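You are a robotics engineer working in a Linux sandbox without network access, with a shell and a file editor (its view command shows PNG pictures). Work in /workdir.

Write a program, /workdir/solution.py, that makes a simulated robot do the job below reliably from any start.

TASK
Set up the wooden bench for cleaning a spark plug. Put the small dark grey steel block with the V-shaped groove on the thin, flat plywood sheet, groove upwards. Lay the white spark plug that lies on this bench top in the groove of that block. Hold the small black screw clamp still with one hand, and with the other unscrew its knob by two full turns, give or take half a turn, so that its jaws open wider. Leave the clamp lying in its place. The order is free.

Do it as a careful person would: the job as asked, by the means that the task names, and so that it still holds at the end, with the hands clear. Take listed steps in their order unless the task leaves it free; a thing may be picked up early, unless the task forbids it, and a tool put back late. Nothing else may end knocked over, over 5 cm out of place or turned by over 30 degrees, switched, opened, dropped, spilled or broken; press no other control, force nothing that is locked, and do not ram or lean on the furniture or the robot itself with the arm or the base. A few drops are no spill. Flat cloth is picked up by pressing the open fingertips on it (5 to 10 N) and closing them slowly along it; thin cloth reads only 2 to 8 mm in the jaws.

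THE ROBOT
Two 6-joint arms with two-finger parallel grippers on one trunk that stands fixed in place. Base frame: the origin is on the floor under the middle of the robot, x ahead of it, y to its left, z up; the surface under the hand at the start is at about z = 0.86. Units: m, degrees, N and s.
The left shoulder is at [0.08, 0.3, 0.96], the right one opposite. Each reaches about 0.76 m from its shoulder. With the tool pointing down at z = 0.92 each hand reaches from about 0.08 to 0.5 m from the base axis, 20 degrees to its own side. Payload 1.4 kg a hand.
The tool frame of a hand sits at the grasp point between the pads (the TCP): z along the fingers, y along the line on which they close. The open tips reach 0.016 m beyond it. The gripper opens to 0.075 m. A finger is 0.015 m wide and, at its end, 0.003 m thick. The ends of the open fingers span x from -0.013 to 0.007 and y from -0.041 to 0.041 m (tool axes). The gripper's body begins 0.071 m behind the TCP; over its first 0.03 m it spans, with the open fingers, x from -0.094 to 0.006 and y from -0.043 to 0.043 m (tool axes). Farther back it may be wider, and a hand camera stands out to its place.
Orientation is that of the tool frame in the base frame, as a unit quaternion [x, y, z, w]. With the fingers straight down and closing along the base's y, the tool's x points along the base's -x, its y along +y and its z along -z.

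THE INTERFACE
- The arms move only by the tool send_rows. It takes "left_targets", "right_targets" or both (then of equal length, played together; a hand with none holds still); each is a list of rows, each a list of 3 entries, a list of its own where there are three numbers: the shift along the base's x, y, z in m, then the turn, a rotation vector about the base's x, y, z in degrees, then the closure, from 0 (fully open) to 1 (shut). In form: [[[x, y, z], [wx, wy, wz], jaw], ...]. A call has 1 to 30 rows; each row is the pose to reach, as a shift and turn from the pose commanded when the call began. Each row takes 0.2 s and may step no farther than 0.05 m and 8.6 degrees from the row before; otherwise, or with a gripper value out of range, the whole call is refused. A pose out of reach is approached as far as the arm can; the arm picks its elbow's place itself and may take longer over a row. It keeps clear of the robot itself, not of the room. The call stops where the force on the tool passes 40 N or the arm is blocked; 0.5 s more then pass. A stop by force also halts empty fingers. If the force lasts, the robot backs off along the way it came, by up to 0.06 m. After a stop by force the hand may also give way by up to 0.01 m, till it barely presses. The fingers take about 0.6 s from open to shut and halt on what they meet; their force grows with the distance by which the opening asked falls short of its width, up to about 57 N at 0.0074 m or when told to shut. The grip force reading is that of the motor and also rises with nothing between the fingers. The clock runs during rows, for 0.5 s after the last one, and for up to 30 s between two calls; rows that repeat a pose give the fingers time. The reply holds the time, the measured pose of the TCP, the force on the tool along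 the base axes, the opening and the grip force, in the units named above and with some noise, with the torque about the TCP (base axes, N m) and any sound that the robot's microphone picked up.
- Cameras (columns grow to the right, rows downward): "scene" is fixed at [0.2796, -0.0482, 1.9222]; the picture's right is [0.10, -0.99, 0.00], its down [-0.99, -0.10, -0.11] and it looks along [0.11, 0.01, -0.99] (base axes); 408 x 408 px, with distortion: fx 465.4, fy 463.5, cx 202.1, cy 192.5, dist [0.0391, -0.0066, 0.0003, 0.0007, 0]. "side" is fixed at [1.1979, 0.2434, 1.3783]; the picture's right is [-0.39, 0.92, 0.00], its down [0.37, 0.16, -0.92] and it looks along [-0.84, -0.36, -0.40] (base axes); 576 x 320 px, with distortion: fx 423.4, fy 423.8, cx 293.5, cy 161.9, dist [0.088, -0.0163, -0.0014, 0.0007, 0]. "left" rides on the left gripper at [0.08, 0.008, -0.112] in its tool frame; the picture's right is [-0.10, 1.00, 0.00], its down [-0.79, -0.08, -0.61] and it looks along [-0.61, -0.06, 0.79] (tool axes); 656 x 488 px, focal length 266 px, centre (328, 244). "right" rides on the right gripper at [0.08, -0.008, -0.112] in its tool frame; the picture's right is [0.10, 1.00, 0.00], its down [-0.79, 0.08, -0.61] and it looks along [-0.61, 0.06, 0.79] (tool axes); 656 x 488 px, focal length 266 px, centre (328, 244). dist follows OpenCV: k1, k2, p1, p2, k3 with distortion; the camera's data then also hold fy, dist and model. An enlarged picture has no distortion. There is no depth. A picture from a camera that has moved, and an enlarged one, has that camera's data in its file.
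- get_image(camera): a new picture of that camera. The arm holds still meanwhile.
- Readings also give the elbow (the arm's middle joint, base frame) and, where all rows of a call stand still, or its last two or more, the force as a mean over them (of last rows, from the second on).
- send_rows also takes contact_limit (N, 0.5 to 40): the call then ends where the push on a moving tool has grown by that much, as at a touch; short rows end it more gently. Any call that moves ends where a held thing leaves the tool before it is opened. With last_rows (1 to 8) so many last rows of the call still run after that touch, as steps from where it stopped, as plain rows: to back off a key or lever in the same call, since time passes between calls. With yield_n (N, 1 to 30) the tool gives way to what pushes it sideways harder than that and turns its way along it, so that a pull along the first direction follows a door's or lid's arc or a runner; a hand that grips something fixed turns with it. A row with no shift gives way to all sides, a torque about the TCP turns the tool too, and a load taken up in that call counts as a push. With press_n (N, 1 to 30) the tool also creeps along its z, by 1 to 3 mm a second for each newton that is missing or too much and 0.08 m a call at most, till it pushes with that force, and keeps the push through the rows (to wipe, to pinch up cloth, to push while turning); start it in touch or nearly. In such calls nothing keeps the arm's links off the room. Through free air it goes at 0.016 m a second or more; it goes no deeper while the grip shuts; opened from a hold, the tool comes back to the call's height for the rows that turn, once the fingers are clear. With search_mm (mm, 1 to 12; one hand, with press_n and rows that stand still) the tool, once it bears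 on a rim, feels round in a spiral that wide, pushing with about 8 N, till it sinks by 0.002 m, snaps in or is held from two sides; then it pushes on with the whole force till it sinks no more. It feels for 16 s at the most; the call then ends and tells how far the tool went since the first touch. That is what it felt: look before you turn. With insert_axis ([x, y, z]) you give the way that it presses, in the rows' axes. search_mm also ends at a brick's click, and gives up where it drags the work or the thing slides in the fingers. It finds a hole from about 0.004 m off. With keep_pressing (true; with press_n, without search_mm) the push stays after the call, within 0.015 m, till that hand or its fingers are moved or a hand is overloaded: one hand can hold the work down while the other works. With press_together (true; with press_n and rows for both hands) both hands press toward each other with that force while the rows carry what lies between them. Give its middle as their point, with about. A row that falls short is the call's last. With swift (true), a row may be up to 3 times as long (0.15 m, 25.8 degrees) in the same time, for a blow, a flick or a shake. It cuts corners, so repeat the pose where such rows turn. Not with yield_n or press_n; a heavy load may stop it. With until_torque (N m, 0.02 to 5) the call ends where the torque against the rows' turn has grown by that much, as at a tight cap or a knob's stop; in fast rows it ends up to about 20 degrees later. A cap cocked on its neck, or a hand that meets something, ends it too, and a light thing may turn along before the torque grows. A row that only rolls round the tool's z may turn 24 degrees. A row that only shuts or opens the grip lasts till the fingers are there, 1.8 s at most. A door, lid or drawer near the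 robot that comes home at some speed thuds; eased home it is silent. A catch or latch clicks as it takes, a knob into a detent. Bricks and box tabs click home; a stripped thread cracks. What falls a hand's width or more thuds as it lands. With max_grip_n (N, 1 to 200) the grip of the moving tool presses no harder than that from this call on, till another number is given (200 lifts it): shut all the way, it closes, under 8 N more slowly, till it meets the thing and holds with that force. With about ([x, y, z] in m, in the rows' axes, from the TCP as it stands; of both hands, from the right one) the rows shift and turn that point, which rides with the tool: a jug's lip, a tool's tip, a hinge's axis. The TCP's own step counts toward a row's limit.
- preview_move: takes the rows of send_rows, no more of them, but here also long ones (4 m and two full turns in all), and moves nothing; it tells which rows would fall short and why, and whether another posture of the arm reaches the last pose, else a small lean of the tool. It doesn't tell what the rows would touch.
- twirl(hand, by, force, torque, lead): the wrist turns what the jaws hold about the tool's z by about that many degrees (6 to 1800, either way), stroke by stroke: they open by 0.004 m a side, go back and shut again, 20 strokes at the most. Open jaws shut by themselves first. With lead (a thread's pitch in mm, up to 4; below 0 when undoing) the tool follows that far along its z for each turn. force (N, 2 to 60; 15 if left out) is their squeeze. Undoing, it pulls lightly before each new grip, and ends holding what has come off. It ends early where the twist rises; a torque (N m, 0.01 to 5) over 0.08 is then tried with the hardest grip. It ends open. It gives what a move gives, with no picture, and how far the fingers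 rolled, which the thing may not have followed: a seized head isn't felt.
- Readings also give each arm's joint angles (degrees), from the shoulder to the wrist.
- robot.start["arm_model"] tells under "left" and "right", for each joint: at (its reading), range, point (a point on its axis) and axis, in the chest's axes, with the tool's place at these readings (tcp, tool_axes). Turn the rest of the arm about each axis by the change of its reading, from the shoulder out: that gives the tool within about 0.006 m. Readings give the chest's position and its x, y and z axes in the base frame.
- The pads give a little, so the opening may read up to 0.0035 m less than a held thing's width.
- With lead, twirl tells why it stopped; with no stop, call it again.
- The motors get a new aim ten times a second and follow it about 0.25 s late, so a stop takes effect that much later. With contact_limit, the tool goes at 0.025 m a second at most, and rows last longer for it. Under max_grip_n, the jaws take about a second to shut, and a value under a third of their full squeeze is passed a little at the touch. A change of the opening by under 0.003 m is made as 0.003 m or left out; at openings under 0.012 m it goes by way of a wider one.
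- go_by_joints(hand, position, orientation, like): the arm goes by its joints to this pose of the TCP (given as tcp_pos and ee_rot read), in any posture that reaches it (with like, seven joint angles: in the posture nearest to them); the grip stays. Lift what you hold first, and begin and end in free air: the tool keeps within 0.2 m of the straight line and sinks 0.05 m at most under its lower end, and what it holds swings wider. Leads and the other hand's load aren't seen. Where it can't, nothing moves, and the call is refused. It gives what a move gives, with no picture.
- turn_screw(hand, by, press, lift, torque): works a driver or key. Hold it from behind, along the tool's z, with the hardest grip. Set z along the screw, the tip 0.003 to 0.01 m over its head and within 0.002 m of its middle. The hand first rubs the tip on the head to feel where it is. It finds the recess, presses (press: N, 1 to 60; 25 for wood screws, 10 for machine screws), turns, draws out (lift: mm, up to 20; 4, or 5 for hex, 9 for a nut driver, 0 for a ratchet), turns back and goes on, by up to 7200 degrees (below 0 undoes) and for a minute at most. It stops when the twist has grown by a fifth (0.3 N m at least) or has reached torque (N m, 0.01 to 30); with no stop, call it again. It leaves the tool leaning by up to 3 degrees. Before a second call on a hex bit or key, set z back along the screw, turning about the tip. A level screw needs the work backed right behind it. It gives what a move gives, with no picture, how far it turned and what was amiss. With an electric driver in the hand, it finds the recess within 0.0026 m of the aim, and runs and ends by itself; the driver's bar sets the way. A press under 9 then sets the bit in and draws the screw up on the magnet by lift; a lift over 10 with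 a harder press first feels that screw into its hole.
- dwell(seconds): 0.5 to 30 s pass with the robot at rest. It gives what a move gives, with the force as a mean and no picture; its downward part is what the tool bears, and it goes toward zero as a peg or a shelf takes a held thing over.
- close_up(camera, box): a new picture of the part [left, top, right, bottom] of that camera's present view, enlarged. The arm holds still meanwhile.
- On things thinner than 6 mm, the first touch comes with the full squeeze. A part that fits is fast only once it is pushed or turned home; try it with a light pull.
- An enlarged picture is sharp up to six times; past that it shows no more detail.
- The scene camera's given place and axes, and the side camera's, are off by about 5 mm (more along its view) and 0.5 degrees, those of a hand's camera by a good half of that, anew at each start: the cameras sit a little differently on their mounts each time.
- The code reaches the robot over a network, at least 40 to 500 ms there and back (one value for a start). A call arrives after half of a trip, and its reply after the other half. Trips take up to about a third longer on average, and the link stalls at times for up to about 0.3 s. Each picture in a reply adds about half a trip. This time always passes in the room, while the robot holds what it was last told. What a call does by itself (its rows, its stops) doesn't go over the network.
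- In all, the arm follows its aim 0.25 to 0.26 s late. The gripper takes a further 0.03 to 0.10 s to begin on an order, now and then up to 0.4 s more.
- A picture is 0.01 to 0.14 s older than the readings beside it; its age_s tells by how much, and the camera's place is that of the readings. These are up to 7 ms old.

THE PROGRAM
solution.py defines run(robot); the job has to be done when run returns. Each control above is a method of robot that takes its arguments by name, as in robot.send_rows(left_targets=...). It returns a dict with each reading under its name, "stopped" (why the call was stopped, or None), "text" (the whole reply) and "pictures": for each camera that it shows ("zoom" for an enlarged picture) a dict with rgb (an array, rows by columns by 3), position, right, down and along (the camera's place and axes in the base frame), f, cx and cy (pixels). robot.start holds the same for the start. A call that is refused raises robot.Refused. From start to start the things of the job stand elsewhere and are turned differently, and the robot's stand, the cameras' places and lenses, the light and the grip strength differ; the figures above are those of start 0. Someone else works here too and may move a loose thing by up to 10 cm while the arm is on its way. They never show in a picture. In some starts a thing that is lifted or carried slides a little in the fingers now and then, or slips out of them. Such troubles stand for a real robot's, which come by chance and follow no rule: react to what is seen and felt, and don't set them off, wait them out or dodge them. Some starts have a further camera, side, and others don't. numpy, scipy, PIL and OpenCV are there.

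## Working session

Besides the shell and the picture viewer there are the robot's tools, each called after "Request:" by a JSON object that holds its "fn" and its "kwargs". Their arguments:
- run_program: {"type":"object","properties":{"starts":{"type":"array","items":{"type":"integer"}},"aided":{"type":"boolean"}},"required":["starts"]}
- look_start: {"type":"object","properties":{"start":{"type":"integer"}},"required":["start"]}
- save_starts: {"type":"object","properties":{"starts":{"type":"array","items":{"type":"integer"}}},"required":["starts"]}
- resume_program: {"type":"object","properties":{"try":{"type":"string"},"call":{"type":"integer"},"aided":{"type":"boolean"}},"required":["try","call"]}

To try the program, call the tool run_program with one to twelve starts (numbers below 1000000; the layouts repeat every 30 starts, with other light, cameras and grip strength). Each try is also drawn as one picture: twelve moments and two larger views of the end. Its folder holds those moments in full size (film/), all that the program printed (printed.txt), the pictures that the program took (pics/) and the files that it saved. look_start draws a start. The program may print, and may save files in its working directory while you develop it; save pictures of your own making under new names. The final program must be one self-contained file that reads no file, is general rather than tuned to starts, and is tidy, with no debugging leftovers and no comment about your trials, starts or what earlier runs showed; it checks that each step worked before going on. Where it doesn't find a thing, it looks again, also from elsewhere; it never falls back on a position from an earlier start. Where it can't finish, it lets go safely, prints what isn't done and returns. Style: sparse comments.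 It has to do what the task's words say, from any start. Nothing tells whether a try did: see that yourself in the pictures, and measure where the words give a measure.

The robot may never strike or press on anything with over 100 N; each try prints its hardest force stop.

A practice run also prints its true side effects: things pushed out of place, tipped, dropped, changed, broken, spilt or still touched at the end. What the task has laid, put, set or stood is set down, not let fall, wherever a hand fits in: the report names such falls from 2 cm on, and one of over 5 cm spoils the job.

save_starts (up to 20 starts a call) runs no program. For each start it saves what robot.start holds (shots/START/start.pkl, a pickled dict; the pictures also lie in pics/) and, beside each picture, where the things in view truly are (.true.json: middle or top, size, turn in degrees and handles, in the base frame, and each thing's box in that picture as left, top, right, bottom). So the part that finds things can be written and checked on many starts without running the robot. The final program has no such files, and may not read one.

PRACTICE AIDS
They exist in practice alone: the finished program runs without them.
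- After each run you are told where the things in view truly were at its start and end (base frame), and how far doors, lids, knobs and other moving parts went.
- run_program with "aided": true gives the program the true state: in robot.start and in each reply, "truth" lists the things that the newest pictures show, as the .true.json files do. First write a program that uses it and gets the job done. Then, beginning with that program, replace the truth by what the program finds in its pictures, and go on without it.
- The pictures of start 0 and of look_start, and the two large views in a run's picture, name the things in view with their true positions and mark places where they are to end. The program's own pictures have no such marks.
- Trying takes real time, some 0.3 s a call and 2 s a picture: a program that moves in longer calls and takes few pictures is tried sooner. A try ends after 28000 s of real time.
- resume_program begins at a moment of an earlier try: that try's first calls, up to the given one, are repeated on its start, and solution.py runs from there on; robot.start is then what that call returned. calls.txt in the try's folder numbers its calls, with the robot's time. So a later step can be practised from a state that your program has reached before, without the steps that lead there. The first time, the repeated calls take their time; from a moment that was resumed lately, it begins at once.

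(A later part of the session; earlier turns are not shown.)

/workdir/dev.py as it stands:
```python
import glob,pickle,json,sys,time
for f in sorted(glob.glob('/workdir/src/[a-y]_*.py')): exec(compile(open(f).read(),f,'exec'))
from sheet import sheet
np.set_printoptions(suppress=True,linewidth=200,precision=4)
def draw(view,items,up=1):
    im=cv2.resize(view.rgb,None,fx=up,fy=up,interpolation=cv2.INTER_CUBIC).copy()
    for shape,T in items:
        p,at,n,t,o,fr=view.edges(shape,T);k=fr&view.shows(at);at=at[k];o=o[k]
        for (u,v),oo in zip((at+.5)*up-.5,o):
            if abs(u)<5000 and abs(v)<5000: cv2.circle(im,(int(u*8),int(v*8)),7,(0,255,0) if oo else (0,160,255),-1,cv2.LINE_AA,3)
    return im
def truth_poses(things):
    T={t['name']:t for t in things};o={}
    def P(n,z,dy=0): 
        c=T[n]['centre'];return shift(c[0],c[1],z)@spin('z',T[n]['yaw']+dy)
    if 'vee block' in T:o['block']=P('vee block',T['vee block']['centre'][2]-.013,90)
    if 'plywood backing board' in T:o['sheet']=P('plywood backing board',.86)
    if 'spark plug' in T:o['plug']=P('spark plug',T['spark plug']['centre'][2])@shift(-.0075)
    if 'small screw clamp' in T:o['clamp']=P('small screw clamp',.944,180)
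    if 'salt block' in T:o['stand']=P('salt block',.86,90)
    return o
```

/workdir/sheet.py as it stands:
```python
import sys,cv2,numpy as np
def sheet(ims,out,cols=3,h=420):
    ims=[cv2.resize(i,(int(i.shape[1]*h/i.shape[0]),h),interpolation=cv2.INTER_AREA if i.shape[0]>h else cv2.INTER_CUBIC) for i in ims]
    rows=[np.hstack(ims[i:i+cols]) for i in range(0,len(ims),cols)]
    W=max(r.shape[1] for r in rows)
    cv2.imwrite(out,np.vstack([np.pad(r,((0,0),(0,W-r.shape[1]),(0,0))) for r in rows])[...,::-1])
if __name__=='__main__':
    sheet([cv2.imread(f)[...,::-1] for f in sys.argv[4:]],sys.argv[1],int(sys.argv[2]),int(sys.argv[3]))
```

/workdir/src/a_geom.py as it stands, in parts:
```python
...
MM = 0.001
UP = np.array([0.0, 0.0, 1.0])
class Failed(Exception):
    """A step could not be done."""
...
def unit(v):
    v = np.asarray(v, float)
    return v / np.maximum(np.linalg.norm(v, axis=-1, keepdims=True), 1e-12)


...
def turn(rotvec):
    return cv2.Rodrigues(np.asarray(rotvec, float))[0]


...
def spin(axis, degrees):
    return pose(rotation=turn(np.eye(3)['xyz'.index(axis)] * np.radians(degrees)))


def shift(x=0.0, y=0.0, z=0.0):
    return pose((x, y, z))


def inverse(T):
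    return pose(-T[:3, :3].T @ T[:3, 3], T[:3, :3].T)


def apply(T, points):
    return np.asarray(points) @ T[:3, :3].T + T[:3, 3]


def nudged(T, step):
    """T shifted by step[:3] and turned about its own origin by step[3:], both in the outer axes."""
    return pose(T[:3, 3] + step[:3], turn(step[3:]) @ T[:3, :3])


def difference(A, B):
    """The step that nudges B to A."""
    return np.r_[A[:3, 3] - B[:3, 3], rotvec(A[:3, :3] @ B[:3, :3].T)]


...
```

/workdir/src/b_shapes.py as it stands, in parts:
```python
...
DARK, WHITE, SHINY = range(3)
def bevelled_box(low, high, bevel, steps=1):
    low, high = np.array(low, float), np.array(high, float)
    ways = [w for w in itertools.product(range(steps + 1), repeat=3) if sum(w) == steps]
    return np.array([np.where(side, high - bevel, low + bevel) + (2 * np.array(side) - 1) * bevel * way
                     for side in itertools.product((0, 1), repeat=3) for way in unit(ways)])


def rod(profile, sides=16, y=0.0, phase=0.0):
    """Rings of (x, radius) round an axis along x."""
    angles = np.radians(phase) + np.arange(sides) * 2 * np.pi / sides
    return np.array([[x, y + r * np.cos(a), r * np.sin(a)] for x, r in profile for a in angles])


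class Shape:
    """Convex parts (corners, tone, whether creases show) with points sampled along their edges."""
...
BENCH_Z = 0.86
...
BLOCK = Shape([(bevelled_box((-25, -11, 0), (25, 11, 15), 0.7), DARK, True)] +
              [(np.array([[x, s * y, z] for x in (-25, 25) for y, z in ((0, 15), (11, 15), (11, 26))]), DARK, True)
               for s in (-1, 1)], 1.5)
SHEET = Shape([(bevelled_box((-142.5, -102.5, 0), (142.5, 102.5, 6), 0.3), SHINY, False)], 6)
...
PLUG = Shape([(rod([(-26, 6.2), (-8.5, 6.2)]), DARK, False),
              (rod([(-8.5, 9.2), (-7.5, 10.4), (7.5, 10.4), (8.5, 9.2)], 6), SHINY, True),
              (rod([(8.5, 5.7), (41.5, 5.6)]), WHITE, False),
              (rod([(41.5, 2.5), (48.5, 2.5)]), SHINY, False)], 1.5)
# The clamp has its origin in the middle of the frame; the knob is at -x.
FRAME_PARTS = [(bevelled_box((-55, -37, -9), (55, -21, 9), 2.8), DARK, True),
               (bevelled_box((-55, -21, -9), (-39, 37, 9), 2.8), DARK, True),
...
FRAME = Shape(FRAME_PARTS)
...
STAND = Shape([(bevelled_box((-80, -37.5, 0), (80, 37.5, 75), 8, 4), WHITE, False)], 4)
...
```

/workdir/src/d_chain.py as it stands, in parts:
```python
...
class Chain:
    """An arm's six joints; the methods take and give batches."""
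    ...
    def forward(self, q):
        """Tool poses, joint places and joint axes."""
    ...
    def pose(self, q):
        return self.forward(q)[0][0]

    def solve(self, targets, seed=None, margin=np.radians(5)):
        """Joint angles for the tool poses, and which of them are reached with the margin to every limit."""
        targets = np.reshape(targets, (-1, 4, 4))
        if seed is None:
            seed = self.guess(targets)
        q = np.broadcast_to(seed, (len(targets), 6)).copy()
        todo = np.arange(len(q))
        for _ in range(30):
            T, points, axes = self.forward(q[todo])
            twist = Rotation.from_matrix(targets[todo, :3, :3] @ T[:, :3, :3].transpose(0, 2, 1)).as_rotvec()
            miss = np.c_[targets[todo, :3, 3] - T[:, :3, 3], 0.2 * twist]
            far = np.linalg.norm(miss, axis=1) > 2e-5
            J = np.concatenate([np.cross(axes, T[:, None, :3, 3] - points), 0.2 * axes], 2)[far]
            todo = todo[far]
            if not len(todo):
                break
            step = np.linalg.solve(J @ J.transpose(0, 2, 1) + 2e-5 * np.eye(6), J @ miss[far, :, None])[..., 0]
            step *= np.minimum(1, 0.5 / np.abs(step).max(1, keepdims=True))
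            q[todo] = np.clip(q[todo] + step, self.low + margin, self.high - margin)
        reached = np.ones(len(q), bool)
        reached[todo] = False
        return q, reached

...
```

Request:
{"fn": "run_program", "kwargs": {"starts": [9,2,6]}}

```text
start 9: the program ran to its end; ended at 54 s after 31 calls; force stops 0; side effects: none; picture: runs/007_start9/film.png
truly, at the start (base frame, m): vee block middle [0.445, 0.017, 0.873], turned 76.0 degrees; plywood backing board middle [0.492, -0.195, 0.863], turned -100.0 degrees; spark plug middle [0.439, 0.168, 0.869], turned 176.0 degrees; small screw clamp middle [0.599, 0.045, 0.944], turned 180.0 degrees; small screw clamp knob middle [0.528, 0.072, 0.944], turned to 0.0 degrees (shut -2880.0, open 3360.0); drivers drawer middle [0.585, -0.46, 0.728], slid to 0.0 (shut 0.0, open 0.35); small screw clamp screw middle [0.585, 0.072, 0.944], slid to -0.0 (shut -0.024, open 0.028); salt block middle [0.6, 0.059, 0.897], turned -90.0 degrees; left batten screw middle [0.715, 0.24, 0.904], slid to 0.0 (shut 0.0, open 0.02); steel parts dish middle [0.715, 0.42, 0.876], turned -90.0 degrees; middle batten screw middle [0.715, 0.17, 0.904], slid to 0.0 (shut 0.0, open 0.02); bits drawer middle [0.585, 0.05, 0.728], slid to 0.0 (shut 0.0, open 0.35); pack H release button middle [0.732, -0.187, 0.881], slid to -0.0 (shut 0.0, open 0.003); trimmer spares drawer middle [0.585, 0.56, 0.728], slid to 0.0 (shut 0.0, open 0.35); spliced cable piece middle [0.75, -0.38, 0.864], turned -87.0 degrees; right batten screw middle [0.715, 0.1, 0.884], slid to 0.02 (shut 0.0, open 0.02)
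truly, at the end (base frame, m): vee block middle [0.445, 0.017, 0.873], turned 76.0 degrees; plywood backing board middle [0.492, -0.195, 0.863], turned -100.0 degrees; spark plug middle [0.439, 0.168, 0.869], turned 176.0 degrees; small screw clamp middle [0.599, 0.045, 0.944], turned 180.0 degrees; small screw clamp knob middle [0.528, 0.072, 0.944], turned to 0.0 degrees (shut -2880.0, open 3360.0); heat gun middle [0.755, -0.191, 0.99], turned -10.0 degrees; glue gun switch middle [0.82, -0.552, 1.077], turned to -25.0 degrees (shut -25.0, open 25.0); heat gun trigger middle [0.75, -0.19, 0.992], slid to -0.0 (shut 0.0, open 0.007); glue gun trigger middle [0.78, -0.55, 0.992], slid to -0.0 (shut 0.0, open 0.007); glue gun middle [0.81, -0.547, 0.987], turned 5.0 degrees; left batten screw middle [0.715, 0.24, 0.904], slid to 0.0 (shut 0.0, open 0.02); steel parts dish middle [0.715, 0.42, 0.876], turned -90.0 degrees; spliced cable piece middle [0.75, -0.38, 0.864], turned -87.0 degrees; spliced cable piece middle [0.79, -0.38, 0.864], turned -87.0 degrees; garden battery pack middle [0.85, 0.35, 0.887], turned -98.0 degrees; middle batten screw middle [0.715, 0.17, 0.904], slid to 0.0 (shut 0.0, open 0.02)
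truly, parts that move: small screw clamp knob turns from -2880 (shut) to 3360 (open) degrees: 0 at the start, 0 to 0 on the way, 0 at the end; drivers drawer slides from 0 (shut) to 350 (open) mm: 0 at the start, 0 to 0 on the way, 0 at the end; small screw clamp screw slides from -24 (shut) to 28 (open) mm: -0 at the start, -0 to -0 on the way, -0 at the end; left batten screw slides from 0 (shut) to 20 (open) mm: 0 at the start, 0 to 0 on the way, 0 at the end; middle batten screw slides from 0 (shut) to 20 (open) mm: 0 at the start, 0 to 0 on the way, 0 at the end; bits drawer slides from 0 (shut) to 350 (open) mm: 0 at the start, 0 to 0 on the way, 0 at the end; pack H release button slides from 0 (shut) to 3 (open) mm: -0 at the start, -0 to -0 on the way, -0 at the end; trimmer spares drawer slides from 0 (shut) to 350 (open) mm: 0 at the start, 0 to 0 on the way, 0 at the end

start 2: the program ran to its end; ended at 60 s after 31 calls; force stops 0; side effects: none; picture: runs/007_start2/film.png
truly, at the start (base frame, m): vee block middle [0.526, 0.05, 0.873], turned -38.0 degrees; plywood backing board middle [0.571, -0.149, 0.863], turned -94.0 degrees; spark plug middle [0.607, 0.274, 0.869], turned -156.0 degrees; small screw clamp middle [0.649, 0.045, 0.944], turned 180.0 degrees; small screw clamp knob middle [0.578, 0.072, 0.944], turned to 0.0 degrees (shut -2880.0, open 3360.0); drivers drawer middle [0.635, -0.46, 0.728], slid to 0.0 (shut 0.0, open 0.35); small screw clamp screw middle [0.635, 0.072, 0.944], slid to -0.0 (shut -0.024, open 0.028); salt block middle [0.65, 0.059, 0.897], turned -90.0 degrees; left batten screw middle [0.765, 0.24, 0.904], slid to 0.0 (shut 0.0, open 0.02); bits drawer middle [0.635, 0.05, 0.728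], slid to 0.0 (shut 0.0, open 0.35); trimmer spares drawer middle [0.635, 0.56, 0.728], slid to 0.0 (shut 0.0, open 0.35); steel parts dish middle [0.765, 0.42, 0.876], turned -90.0 degrees; middle batten screw middle [0.765, 0.17, 0.904], slid to 0.0 (shut 0.0, open 0.02); pack H release button middle [0.782, -0.187, 0.881], slid to -0.0 (shut 0.0, open 0.003); spliced cable piece middle [0.8, -0.38, 0.864], turned -87.0 degrees; right batten screw middle [0.765, 0.1, 0.884], slid to 0.02 (shut 0.0, open 0.02)
truly, at the end (base frame, m): vee block middle [0.526, 0.05, 0.873], turned -38.0 degrees; plywood backing board middle [0.571, -0.149, 0.863], turned -94.0 degrees; spark plug middle [0.607, 0.274, 0.869], turned -156.0 degrees; small screw clamp middle [0.649, 0.045, 0.944], turned 180.0 degrees; small screw clamp knob middle [0.578, 0.072, 0.944], turned to 0.0 degrees (shut -2880.0, open 3360.0); heat gun trigger middle [0.8, -0.19, 0.992], slid to -0.0 (shut 0.0, open 0.007); heat gun middle [0.805, -0.191, 0.99], turned -10.0 degrees; left batten screw middle [0.765, 0.24, 0.904], slid to 0.0 (shut 0.0, open 0.02); glue gun switch middle [0.87, -0.552, 1.077], turned to -25.0 degrees (shut -25.0, open 25.0); steel parts dish middle [0.765, 0.42, 0.876], turned -90.0 degrees; glue gun middle [0.86, -0.547, 0.987], turned 5.0 degrees; spliced cable piece middle [0.8, -0.38, 0.864], turned -87.0 degrees; middle batten screw middle [0.765, 0.17, 0.904], slid to 0.0 (shut 0.0, open 0.02); spliced cable piece middle [0.84, -0.38, 0.864], turned -87.0 degrees; garden battery pack middle [0.9, 0.35, 0.887], turned -98.0 degrees; pack F release button middle [0.886, 0.256, 0.889], slid to -0.0 (shut 0.0, open 0.003)
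truly, parts that move: small screw clamp knob turns from -2880 (shut) to 3360 (open) degrees: 0 at the start, 0 to 0 on the way, 0 at the end; drivers drawer slides from 0 (shut) to 350 (open) mm: 0 at the start, 0 to 0 on the way, 0 at the end; small screw clamp screw slides from -24 (shut) to 28 (open) mm: -0 at the start, -0 to -0 on the way, -0 at the end; left batten screw slides from 0 (shut) to 20 (open) mm: 0 at the start, 0 to 0 on the way, 0 at the end; bits drawer slides from 0 (shut) to 350 (open) mm: 0 at the start, 0 to 0 on the way, 0 at the end; trimmer spares drawer slides from 0 (shut) to 350 (open) mm: 0 at the start, 0 to 0 on the way, 0 at the end; middle batten screw slides from 0 (shut) to 20 (open) mm: 0 at the start, 0 to 0 on the way, 0 at the end; pack H release button slides from 0 (shut) to 3 (open) mm: -0 at the start, -0 to -0 on the way, -0 at the end

start 6: the program ran to its end; ended at 54 s after 31 calls; force stops 0; side effects: none; picture: runs/007_start6/film.png
truly, at the start (base frame, m): vee block middle [0.475, 0.02, 0.873], turned 148.0 degrees; plywood backing board middle [0.616, -0.222, 0.863], turned -107.0 degrees; spark plug middle [0.542, 0.295, 0.869], turned -102.0 degrees; small screw clamp middle [0.649, 0.045, 0.944], turned 180.0 degrees; small screw clamp knob middle [0.578, 0.072, 0.944], turned to 0.0 degrees (shut -2880.0, open 3360.0); drivers drawer middle [0.635, -0.46, 0.728], slid to 0.0 (shut 0.0, open 0.35); small screw clamp screw middle [0.635, 0.072, 0.944], slid to -0.0 (shut -0.024, open 0.028); salt block middle [0.65, 0.059, 0.897], turned -90.0 degrees; left batten screw middle [0.765, 0.24, 0.904], slid to 0.0 (shut 0.0, open 0.02); bits drawer middle [0.635, 0.05, 0.728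], slid to 0.0 (shut 0.0, open 0.35); steel parts dish middle [0.765, 0.42, 0.876], turned -90.0 degrees; trimmer spares drawer middle [0.635, 0.56, 0.728], slid to 0.0 (shut 0.0, open 0.35); middle batten screw middle [0.765, 0.17, 0.904], slid to 0.0 (shut 0.0, open 0.02); pack H release button middle [0.782, -0.187, 0.881], slid to -0.0 (shut 0.0, open 0.003); spliced cable piece middle [0.8, -0.38, 0.864], turned -87.0 degrees; right batten screw middle [0.765, 0.1, 0.884], slid to 0.02 (shut 0.0, open 0.02)
truly, at the end (base frame, m): vee block middle [0.475, 0.02, 0.873], turned 148.0 degrees; plywood backing board middle [0.616, -0.222, 0.863], turned -107.0 degrees; spark plug middle [0.542, 0.295, 0.869], turned -102.0 degrees; small screw clamp middle [0.649, 0.045, 0.944], turned 180.0 degrees; small screw clamp knob middle [0.578, 0.072, 0.944], turned to 0.0 degrees (shut -2880.0, open 3360.0); heat gun trigger middle [0.8, -0.19, 0.992], slid to -0.0 (shut 0.0, open 0.007); heat gun middle [0.805, -0.191, 0.99], turned -10.0 degrees; left batten screw middle [0.765, 0.24, 0.904], slid to 0.0 (shut 0.0, open 0.02); steel parts dish middle [0.765, 0.42, 0.876], turned -90.0 degrees; glue gun middle [0.86, -0.547, 0.987], turned 5.0 degrees; spliced cable piece middle [0.8, -0.38, 0.864], turned -87.0 degrees; spliced cable piece middle [0.84, -0.38, 0.864], turned -87.0 degrees; middle batten screw middle [0.765, 0.17, 0.904], slid to 0.0 (shut 0.0, open 0.02); garden battery pack middle [0.9, 0.35, 0.887], turned -98.0 degrees; pack H release button middle [0.782, -0.187, 0.881], slid to -0.0 (shut 0.0, open 0.003); pack F release button middle [0.886, 0.256, 0.889], slid to -0.0 (shut 0.0, open 0.003)
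truly, parts that move: small screw clamp knob turns from -2880 (shut) to 3360 (open) degrees: 0 at the start, 0 to 0 on the way, 0 at the end; drivers drawer slides from 0 (shut) to 350 (open) mm: 0 at the start, 0 to 0 on the way, 0 at the end; small screw clamp screw slides from -24 (shut) to 28 (open) mm: -0 at the start, -0 to -0 on the way, -0 at the end; left batten screw slides from 0 (shut) to 20 (open) mm: 0 at the start, 0 to 0 on the way, 0 at the end; bits drawer slides from 0 (shut) to 350 (open) mm: 0 at the start, 0 to 0 on the way, 0 at the end; trimmer spares drawer slides from 0 (shut) to 350 (open) mm: 0 at the start, 0 to 0 on the way, 0 at the end; middle batten screw slides from 0 (shut) to 20 (open) mm: 0 at the start, 0 to 0 on the way, 0 at the end; pack H release button slides from 0 (shut) to 3 (open) mm: -0 at the start, -0 to -0 on the way, -0 at the end
```

```bash
cd /workdir; cat runs/007*/log.txt | sed 's/  */ /g'
```

```text
l b [0.27 0.46 0.5 0.25 0.26 0.35] slow [0.27 0.74 0.24 0.57 0.5 0.35] centre [-0.08 0.12 -0.28 0.1 0.02 -0.09]
r b [0.21 0.55 0.31 0.42 0.23 0.34] slow [0.19 0.63 0.52 0.31 0.29 0.27] centre [-0.02 -0.22 0.21 -0.23 -0.02 0.15]
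l b [0.17 0.66 0.35 0.32 0.35 0.27] slow [0.36 0.93 0.12 0.66 0.52 0.28] centre [ 0.03 -0.01 -0.06 -0.04 0.1 -0.06]
r b [0.14 0.55 0.51 0.09 0.4 0.36] slow [0.25 0.85 0.43 0.62 0.48 0.36] centre [-0.07 0.08 -0.2 0.04 -0.16 0.02]
l b [ 0.14 0.5 0.65 -0.1 0.32 0.16] slow [0.22 0.81 0.53 0.25 0.26 0.33] centre [-0.02 0.27 -0.97 0.46 0.13 -0.11]
r b [ 0.15 0.25 1.03 -0.01 0.35 0.43] slow [ 0.22 1.05 -0.05 0.41 0.32 0.3 ] centre [-0.02 -0.08 -0.04 0.21 -0.07 0.07]
l b [ 0.33 0.39 0.83 -0.07 0.32 0.44] slow [0.23 0.56 0.35 0.26 0.24 0.19] centre [-0.21 -0.1 0.51 -0.41 -0.18 -0.23]
r b [0.08 0.6 0.37 0.26 0.44 0.48] slow [0.07 0.63 0.33 0.55 0.31 0.2 ] centre [ 0.18 0.2 -0.34 0.19 0.15 0.14]
l b [0.25 0.55 0.34 0.19 0.34 0.4 ] slow [0.25 0.73 0.47 0.57 0.4 0.16] centre [ 0.01 -0.6 1.07 -0.6 -0.01 0.15]
r b [ 0.02 0.95 -0.2 0.49 0.4 0.13] slow [0.1 0.92 0.33 0.48 0.17 0.17] centre [-0.33 -0.32 0.02 0.4 -0.46 -0.13]
l b [ 0.27 0.75 -0.01 0.52 0.46 0.28] slow [ 0.16 1.22 -0.65 0.84 0.19 0.27] centre [ 0.07 -0.12 0.05 -0.03 0.02 -0.02]
r b [0.06 0.65 0.04 0.63 0.43 0.26] slow [0.23 0.79 0.15 0.66 0.36 0.35] centre [-0.03 0.58 -1.01 0.25 0.03 -0.03]
l b [0.26 0.08 0.88 0.13 0.51 0.39] slow [0.12 0.6 0.35 0.28 0.22 0.21] centre [-0. -0.15 -0.13 0.23 -0.09 -0.1 ]
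r b [0.3 0.17 0.8 0.37 0.13 0.31] slow [0.29 0.7 0.19 0.41 0.36 0.46] centre [ 0.09 0.04 -0.12 0.01 0.18 -0.09]
l b [ 0.28 0.24 0.93 -0.03 0.52 0.31] slow [0.26 0.79 0.68 0.33 0.41 0.31] centre [ 0.15 0.4 -0.9 0.25 0.23 0.16]
r b [0.06 0.7 0.34 0.72 0.1 0.36] slow [0.25 0.97 0.25 0.38 0.3 0.48] centre [ 0.1 -0.63 1.11 -0.44 0.02 0.18]
l b [ 0.28 1.65 -1.22 1.17 0.57 0.25] slow [0.18 0.69 0.83 0.27 0.26 0.37] centre [-0.32 -0.39 0.05 -0.01 -0.19 -0.16]
r b [0.2 0.74 0.19 0.68 0.26 0.43] slow [ 0.15 0.8 -0.06 0.47 0.17 0.33] centre [ 0.08 0.44 -0.67 0.04 0.24 -0.01]
```

```bash
cd /workdir; cat > src/e_belief.py <<'E'
# ---------------------------------------------------------------- what is believed

HANDS = ('left', 'right')
MOUNTS = {hand: pose((0.08, 0.008 * side, -0.112),
                     Rotation.from_euler('ZX', [90 + 5.6 * side, -37.75], degrees=True).as_matrix())
          for hand, side in zip(HANDS, (1, -1))}
SHAPES = dict(block=BLOCK, sheet=SHEET, plug=PLUG, clamp=FRAME, screw=SCREW, stand=STAND)


def spread(mm, degrees):
    return np.r_[np.broadcast_to(mm, 3) * MM, np.radians(np.broadcast_to(degrees, 3))]


PLAY = spread(0.8, 0.25)
LYING = spread((6, 6, 0.4), (0.3, 0.3, 6))


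class Belief:
    """A Kalman filter over the errors of the cameras and arms and the poses of the things.

    A thing's pose is kept in the axes of its parent: the room (None), a hand or another thing."""

    def __init__(self, chains):
        self.chains, self.anchors, self.parents = chains, {}, {}
        spreads = {camera: spread(7, 0.6) for camera in ('scene', 'side')}
        for hand in HANDS:
            spreads[hand, 'joints'] = np.radians([0.8, 0.8, 0.8, 3, 2.5, 2.5])
            spreads[hand, 'base'] = spread(12, 0.5)
            spreads[hand, 'mount'] = spread(3.5, 0.3)
            spreads[hand, 'play'] = PLAY
        spreads.update({name: np.zeros(6) for name in SHAPES})
        self.slots = {key: slice(6 * k, 6 * k + 6) for k, key in enumerate(spreads)}
        self.x = np.zeros(6 * len(spreads))
        self.P = np.diag(np.concatenate(list(spreads.values())) ** 2)
        self.q = {hand: chains[hand].zero for hand in HANDS}
        self.last_look = dict(self.q)

    def __getitem__(self, key):
        return self.x[self.slots[key]]

    def __contains__(self, name):
        return name in self.anchors

    def base(self, hand):
        pivot = shift(0.45, 0, 0.9)
        return nudged(pivot, self[hand, 'base']) @ inverse(pivot)

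    def tool(self, hand):
        """Where the hand truly is."""
        return nudged(self.base(hand) @ self.chains[hand].pose(self.q[hand] + self[hand, 'joints']), self[hand, 'play'])

    def bodies(self, hand, q):
        """True tool poses and joint places for a batch of joint readings."""
        T, points, _ = self.chains[hand].forward(q + self[hand, 'joints'])
        T = self.base(hand) @ T
        T[:, :3, 3] += self[hand, 'play'][:3]
        T[:, :3, :3] = turn(self[hand, 'play'][3:]) @ T[:, :3, :3]
        return T, apply(self.base(hand), points)

    def solve(self, hand, targets, seed=None, margin=np.radians(6)):
        """The joint readings at which the hand truly is at the targets, and which are reached."""
        T, errors = np.array(targets).reshape(-1, 4, 4), self[hand, 'joints']
        T[:, :3, 3] -= self[hand, 'play'][:3]
        T[:, :3, :3] = turn(-self[hand, 'play'][3:]) @ T[:, :3, :3]
        q, reached = self.chains[hand].solve(inverse(self.base(hand)) @ T, None if seed is None else seed + errors,
                                             margin, errors)
        return q - errors, reached

    def place(self, name):
        """The pose of a thing or a hand in the room."""
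        if name is None:
            return np.eye(4)
        if name in HANDS:
            return self.tool(name)
        return self.place(self.parents[name]) @ self.local(name)

    def local(self, name):
        return nudged(self.anchors[name], self[name])

    def camera(self, view):
        if view.camera in HANDS:
            return self.tool(view.camera) @ nudged(MOUNTS[view.camera], self[view.camera, 'mount'])
        return nudged(view.pose, self[view.camera])

    def put(self, name, T, sigma, parent=None):
        """Start anew with a thing, at a pose in its parent's axes."""
        slot = self.slots[name]
        self.anchors[name], self.parents[name] = T, parent
        self.x[slot] = self.P[slot] = self.P[:, slot] = 0
        self.P[slot, slot] = np.diag(sigma ** 2)

    def forget(self, name):
        self.anchors.pop(name, None)

    def loosen(self, name, sigma):
        slot = self.slots[name]
        self.P[slot, slot] += np.diag(sigma ** 2)

    def note_look(self, hand):
        """The play in the joints changes as the arm moves."""
        keep = np.exp(-np.abs(self.q[hand] - self.last_look[hand]).max() / np.radians(25))
        slot = self.slots[hand, 'play']
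        self.x[slot] *= keep
        self.P[slot] *= keep
        self.P[:, slot] *= keep
        self.loosen((hand, 'play'), PLAY * np.sqrt(1 - keep ** 2))
        self.last_look[hand] = self.q[hand]

    def expect(self, view, name):
        """A thing's or a hand's pose in the view's axes, its slopes over the state, and its covariance."""
        def seen():
            return inverse(self.camera(view)) @ self.place(name)

        T, slopes = seen(), np.zeros((6, len(self.x)))
        keys, link = [view.camera, (view.camera, 'mount')], name
        while link in self.parents:
            keys, link = keys + [link], self.parents[link]
        keys += [(hand, part) for hand in {view.camera, link} for part in ('joints', 'base', 'play')]
        for slot in (self.slots[key] for key in keys if key in self.slots):
            for k in range(slot.start, slot.stop):
                self.x[k] += 1e-5
                slopes[:, k] = difference(seen(), T) / 1e-5
                self.x[k] -= 1e-5
        return T, slopes, slopes @ self.P @ slopes.T + np.diag(spread(0.15, 0.08) ** 2)

    def learn(self, expected, T, covariance):
        """Take in a fit that began from what expect gave."""
        prior, slopes, before = expected
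        gain = self.P @ slopes.T @ np.linalg.inv(before)
        self.x += gain @ difference(T, prior)
        self.P -= gain @ (before - covariance) @ gain.T
        self.P = (self.P + self.P.T) / 2


E
cat > src/f_room.py <<'E'
# ---------------------------------------------------------------- keeping clear

# Balls that fill a finger (z, the x of each, offset from the pad, radius) and the rest of a hand, in mm.
FINGER_BALLS = np.array([(x, y, z, r) for z, xs, y, r in (
    (14, (-4, 4), 1.5, 2), (5, (-9, 3), 2, 3), (-7, (-17, 2), 3, 4), (-20, (-25, -12, 1), 4, 5),
    (-34, (-34, -17, -1), 6, 7), (-48, (-48, -25, -3), 9, 10), (-63, (-80, -55, -30, -5), 11, 12)) for x in xs])
HAND_BALLS = np.array([(x, y, -85, 18) for x in (-78, -44, -10) for y in (-30, 0, 30)] +
                      [(-44, 0, -118, 32), (-44, 0, -150, 32), (-44, 0, -185, 36), (-80, 0, -108, 20),
                       (15, 0, -122, 12), (48, 0, -122, 12), (84, 0, -119, 24)])
TIPS = 6


def hand_balls(width):
    """Centres and radii in the tool's axes; the fingertips' come first."""
    fingers = [(x, side * (width / MM / 2 + y), z, r) for x, y, z, r in FINGER_BALLS for side in (-1, 1)]
    balls = np.vstack([fingers, HAND_BALLS]) * MM
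    return balls[:, :3], balls[:, 3]


def arm_balls(belief, hand, q, width):
    """Centres (a batch) and radii of the balls that fill a hand and its arm."""
    T, joints = belief.bodies(hand, np.atleast_2d(q))
    centres, radii = hand_balls(width)
    centres = centres @ T[:, :3, :3].transpose(0, 2, 1) + T[:, None, :3, 3]
    links = [joints[:, a] + (joints[:, a + 1] - joints[:, a]) * s
             for a, steps in ((1, (0.3, 0.65)), (2, (0, 0.2, 0.4, 0.6, 0.8)), (3, (0, 1))) for s in steps]
    return np.concatenate([centres, np.stack(links, 1)], 1), np.r_[radii, [0.045] * len(links)]


def box_round(T, corners):
    low, high = corners.min(0), corners.max(0)
    return T @ pose((low + high) / 2), (high - low) / 2


def box_distance(box, points):
    T, half = box
    out = np.abs(apply(inverse(T), points)) - half
    return np.linalg.norm(np.maximum(out, 0), axis=-1) + np.minimum(out.max(-1), 0)


class Room:
    """The obstacles for one hand, as they are believed to stand now."""

    def __init__(self, belief, hand, without=(), other=None):
        """other: joint readings and opening of the other arm, if it is to be minded."""
        self.belief, self.hand = belief, hand
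        self.boxes = [box_round(belief.place(name), shape.corners) for name, shape in SHAPES.items()
                      if name in belief and name not in without and belief.parents[name] not in HANDS]
        # Tall tools stand along the back of the bench and lean over it; the robot's own shelf is behind.
        back = belief.place('stand')[0, 3] if 'stand' in belief else 0.5
        for low, high in (((back + 0.08, -1, 0.8), (2, 1, 1.1)), ((back + 0.04, -1, 0.99), (2, 0.2, 1.1)),
                          ((-0.2, -0.45, 0.7), (0.19, 0.45, 0.9))):
            self.boxes.append(box_round(np.eye(4), np.array([low, high])))
        self.other = None
        if other is not None:
            centres, radii = arm_balls(belief, HANDS[hand == 'left'], *other)
            self.other = centres[0], radii

    def distances(self, centres, radii):
        gaps = centres[..., 2] - BENCH_Z
        for box in self.boxes:
            gaps = np.minimum(gaps, box_distance(box, centres))
        if self.other is not None:
            others, sizes = self.other
            squares = (centres ** 2).sum(-1)[..., None] - 2 * centres @ others.T + (others ** 2).sum(-1)
            gaps = np.minimum(gaps, (np.sqrt(np.maximum(squares, 0)) - sizes).min(-1))
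        return gaps - radii

    def clearance(self, q, width, tips=0.0):
        """The least gap between the arm and anything else; the fingertips' gap counts as larger by tips."""
        gaps = self.distances(*arm_balls(self.belief, self.hand, q, width))
        gaps[:, :2 * TIPS] += tips
        gaps[:, 2 * TIPS:2 * TIPS + 6] += tips / 2
        return gaps.min(1)

    def route(self, start, goal, width):
        """Joint waypoints from start to goal through free air (two random trees that meet)."""
        ends = np.array([start, goal])
        tight = np.minimum(self.clearance(ends, width) - 3 * MM, 25 * MM)

        def free(a, b):
            q = np.linspace(a, b, 2 + int(np.abs(b - a).max() / 0.03))
            need = np.minimum((tight + 0.08 * np.abs(q[:, None] - ends).max(2)).min(1), 25 * MM)
            return (self.clearance(q, width) > need).all()

        random, chain = np.random.default_rng(0), self.belief.chains[self.hand]
        low = np.maximum(ends.min(0) - 0.6, chain.low + 0.1)
        high = np.minimum(ends.max(0) + 0.6, chain.high - 0.1)
        trees = [[[start]], [[goal]]]
        for count in range(800):
            grown, facing = trees[count % 2], trees[1 - count % 2]
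            aim = random.uniform(low, high)
            branch = min(grown, key=lambda path: np.linalg.norm(path[-1] - aim))
            if count:
                node = branch[-1] + unit(aim - branch[-1]) * random.uniform(0.1, 0.7)
                node = np.clip(node, np.minimum(low, branch[-1]), np.maximum(high, branch[-1]))
                if not free(branch[-1], node):
                    continue
                branch = branch + [node]
                grown.append(branch)
            meeting = min(facing, key=lambda path: np.linalg.norm(path[-1] - branch[-1]))
            if free(branch[-1], meeting[-1]):
                path = (branch + meeting[::-1])[::1 - 2 * (count % 2)]
                break
        else:
            raise Failed(f'the {self.hand} arm finds no free way')
        for _ in range(60 if len(path) > 2 else 0):
            i, j = np.sort(random.choice(len(path) - 1, 2, replace=False))
            a, b = (path[k] + (path[k + 1] - path[k]) * random.uniform() for k in (i, j))
            if free(a, b):
                path = path[:i + 1] + [a, b] + path[j + 1:]
        return np.array(path)


E
python3 - <<'E'
s=open('src/d_chain.py').read()
s=s.replace("def solve(self, targets, seed=None, margin=np.radians(5)):","def solve(self, targets, seed=None, margin=0.0, offset=0.0):").replace("self.low + margin, self.high - margin)","self.low + offset + margin, self.high + offset - margin)")
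open('src/d_chain.py','w').write(s)
s=open('src/b_shapes.py').read()
a=s.index("FRAME_PARTS =");b=s.index("STAND = ")
s=s[:a]+'''FRAME = Shape([(bevelled_box((-55, -37, -9), (55, -21, 9), 2.8), DARK, True),
               (bevelled_box((-55, -21, -9), (-39, 37, 9), 2.8), DARK, True),
               (bevelled_box((41, -21, -9), (55, 37, 9), 2.8), DARK, True),
               (rod([(-58, 4.2), (3, 4.2)], y=27), DARK, False)])
SCREW = Shape([(rod([(-83, 7.6), (-82, 8.5), (-60, 8.5), (-59, 7.6)], y=27), DARK, False),
               (rod([(14.5, 7), (15.5, 8), (19.5, 8), (20.5, 7)], y=27), SHINY, False)], 1.0)
'''+s[b:]
open('src/b_shapes.py','w').write(s)
E
cat >> dev.py <<'E'
def load_start(s):
    st=pickle.load(open(f'shots/{s}/start.pkl','rb'));th=[]
    for f in glob.glob(f'shots/{s}/pics/*.true.json'): th+=json.load(open(f))['things']
    return st,truth_poses(th)
def true_belief(s):
    st,P=load_start(s);B=Belief({h:Chain(st,h) for h in HANDS})
    for n,T in P.items(): B.put(n,T,LYING)
    B.put('screw',np.eye(4),LYING,'clamp')
    return st,P,B
E
cat > t4.py <<'E'
exec(open('dev.py').read())
def hold(C,s,phi,side): 
    z=np.array([np.cos(np.radians(phi)),np.sin(np.radians(phi)),0]);y=UP*side
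    return C@pose(np.array([s,-.026,0])-z*.016,np.c_[np.cross(y,z),y,z])
def knob(C,al,roll):
    return C@shift(-.075,.027)@spin('x',roll)@shift(0,0,-.004)@spin('y',90+al)@shift(-.005,0,-.015)
for s in (0,26,15,1,3,12,2,16):
    st,P,B=true_belief(s);C=P['clamp'];res=[]
    for al in (20,25,30,35):
      for r0,r1 in ((-30,30),):
        K=[knob(C,al,r) for r in np.linspace(r0,r1,5)]
        ql,ok=B.solve('left',K)
        if not ok.all(): continue
        cl=Room(B,'left',without=('clamp','screw','stand')).clearance(ql,.028).min()
        for side in (1,-1):
          for phi in (50,60,70,80,90):
            for x in (-.02,0,.02,.035):
                q,ok=B.solve('right',hold(C,x,phi,side))
                if not ok[0]: continue
                cr=Room(B,'right',without=('clamp','screw')).clearance(q,.036,1)[0]
                cm=Room(B,'left',without=SHAPES,other=(q,.018)).clearance(ql,.028,1).min()
                res.append((round(min(cl,cr,cm)*1000,1),round(cl*1000),round(cr*1000),round(cm*1000),al,side,phi,x,np.degrees(q[0]).round(),np.degrees(ql[0]).round(),np.degrees(ql[-1]).round()))
    res.sort(key=lambda r:-r[0]-r[3]*.05)
    print(s,C[:2,3],len(res))
    for sd in(1,-1):
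        for r in [r for r in res if r[5]==sd][:2]: print('   ',*r)
E
time python3 t4.py
```

```text
0 [0.549 0.045] 160
    23.5 41 24 40 25 1 60 -0.02 [ 18.  46. 110. -66.  48.  90.] [ 32.   6. 134. -27. 108.  40.] [ 47.  20. 111.  -3. 144.  -0.]
    23.5 67 24 40 35 1 60 -0.02 [ 18.  46. 110. -66.  48.  90.] [ 28.   6. 126. -12.  98.  40.] [ 45.  25.  95.  22. 142.  11.]
    22.3 28 22 26 20 -1 70 -0.02 [ 24.  41. 121. -72.  44. -90.] [ 34.   7. 137. -36. 113.  39.] [ 47.  19. 118. -17. 144.  -7.]
    22.3 41 22 24 25 -1 70 -0.02 [ 24.  41. 121. -72.  44. -90.] [ 32.   6. 134. -27. 108.  40.] [ 47.  20. 111.  -3. 144.  -0.]
26 [0.549 0.095] 160
    23.5 41 24 40 25 1 60 -0.02 [ 24.  49. 104. -63.  54.  90.] [ 24.   1. 139. -29. 100.  36.] [ 41.  14. 121. -11. 139.  -6.]
    23.5 66 24 40 35 1 60 -0.02 [ 24.  49. 104. -63.  54.  90.] [ 20.   2. 131. -13.  91.  36.] [ 40.  18. 107.  14. 138.   5.]
    22.7 41 23 32 25 -1 70 0 [ 29.  46. 109. -66.  49. -90.] [ 24.   1. 139. -29. 100.  36.] [ 41.  14. 121. -11. 139.  -6.]
    22.7 55 23 31 30 -1 70 0 [ 29.  46. 109. -66.  49. -90.] [ 22.   1. 135. -21.  95.  36.] [ 41.  15. 114.   2. 139.  -0.]
15 [ 0.599 -0.005] 156
    23.5 41 24 40 25 1 60 -0.02 [ 11.  51.  99. -60.  41.  90.] [ 34.  19. 117. -23. 110.  41.] [ 46.  34.  90.   4. 143.  -1.]
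    23.5 53 24 40 35 1 60 -0.02 [ 11.  51.  99. -60.  41.  90.] [ 31.  20. 109.  -8. 100.  41.] [ 45.  41.  70.  32. 142.  11.]
    26.1 28 30 26 20 -1 70 -0.02 [ 15.  45. 112. -67.  35. -90.] [ 36.  20. 120. -31. 114.  40.] [ 47.  33.  97. -10. 143.  -7.]
    24.0 41 30 24 25 -1 70 -0.02 [ 15.  45. 112. -67.  35. -90.] [ 34.  19. 117. -23. 110.  41.] [ 46.  34.  90.   4. 143.  -1.]
1 [0.599 0.045] 152
    23.5 33 24 40 25 1 60 -0.02 [ 17.  53.  95. -58.  47.  90.] [ 28.  14. 124. -26. 104.  38.] [ 42.  27. 102.  -5. 140.  -5.]
    23.5 54 24 40 35 1 60 -0.02 [ 17.  53.  95. -58.  47.  90.] [ 25.  15. 115. -10.  95.  38.] [ 41.  32.  85.  21. 139.   6.]
    24.0 33 30 24 25 -1 70 -0.02 [ 21.  47. 108. -65.  41. -90.] [ 28.  14. 124. -26. 104.  38.] [ 42.  27. 102.  -5. 140.  -5.]
    23.4 54 30 23 35 -1 70 -0.02 [ 21.  47. 108. -65.  41. -90.] [ 25.  15. 115. -10.  95.  38.] [ 41.  32.  85.  21. 139.   6.]
3 [0.599 0.145] 136
    23.5 41 24 40 25 1 60 -0.02 [ 27.  59.  81. -50.  57.  90.] [ 12.   8. 132. -28.  89.  32.] [ 30.  16. 120. -17. 130. -13.]
    23.5 53 24 40 35 1 60 -0.02 [ 27.  59.  81. -50.  57.  90.] [ 10.   9. 123. -12.  82.  30.] [ 30.  19. 107.   5. 131.  -5.]
    26.1 28 30 26 20 -1 70 -0.02 [ 32.  54.  93. -57.  52. -90.] [ 14.   8. 136. -37.  93.  33.] [ 30.  15. 126. -29. 128. -17.]
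    24.0 41 30 24 25 -1 70 -0.02 [ 32.  54.  93. -57.  52. -90.] [ 12.   8. 132. -28.  89.  32.] [ 30.  16. 120. -17. 130. -13.]
12 [ 0.649 -0.005] 136
    23.5 41 24 40 25 1 60 -0.02 [ 10.  59.  81. -50.  40.  90.] [ 31.  27. 105. -20. 106.  39.] [ 42.  42.  77.   5. 140.  -5.]
    23.5 59 24 40 35 1 60 -0.02 [ 10.  59.  81. -50.  40.  90.] [28. 28. 96. -5. 97. 39.] [ 41.  51.  54.  35. 139.   6.]
    26.1 28 30 26 20 -1 70 -0.02 [ 14.  52.  97. -59.  34. -90.] [ 32.  28. 109. -28. 111.  38.] [ 42.  40.  86.  -9. 140. -10.]
    24.0 41 30 24 25 -1 70 -0.02 [ 14.  52.  97. -59.  34. -90.] [ 31.  27. 105. -20. 106.  39.] [ 42.  42.  77.   5. 140.  -5.]
2 [0.649 0.045] 128
    23.5 41 24 40 25 1 60 -0.02 [ 15.  61.  77. -48.  45.  90.] [ 25.  23. 112. -23. 101.  37.] [ 38.  35.  90.  -3. 136.  -8.]
    23.5 52 24 40 35 1 60 -0.02 [ 15.  61.  77. -48.  45.  90.] [ 22.  24. 103.  -7.  92.  36.] [ 37.  41.  72.  23. 136.   2.]
    26.1 28 30 26 20 -1 70 -0.02 [ 19.  54.  93. -57.  39. -90.] [ 26.  23. 116. -31. 105.  36.] [ 38.  33.  98. -16. 135. -13.]
    24.0 41 30 24 25 -1 70 -0.02 [ 19.  54.  93. -57.  39. -90.] [ 25.  23. 112. -23. 101.  37.] [ 38.  35.  90.  -3. 136.  -8.]
16 [0.649 0.095] 124
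    23.5 41 24 40 25 1 60 -0.02 [ 20.  65.  70. -45.  50.  90.] [ 18.  19. 117. -25.  94.  34.] [ 33.  29. 101. -10. 132. -12.]
    23.5 55 24 40 35 1 60 -0.02 [ 20.  65.  70. -45.  50.  90.] [ 15.  21. 107.  -8.  87.  33.] [ 32.  34.  85.  14. 133.  -3.]
    26.1 28 30 26 20 -1 70 -0.02 [ 25.  57.  86. -53.  45. -90.] [ 19.  20. 121. -33.  99.  34.] [ 33.  28. 107. -22. 131. -16.]
    24.0 41 30 24 25 -1 70 -0.02 [ 25.  57.  86. -53.  45. -90.] [ 18.  19. 117. -25.  94.  34.] [ 33.  29. 101. -10. 132. -12.]
real	0m6.232s
user	0m6.069s
sys	0m0.146s
```

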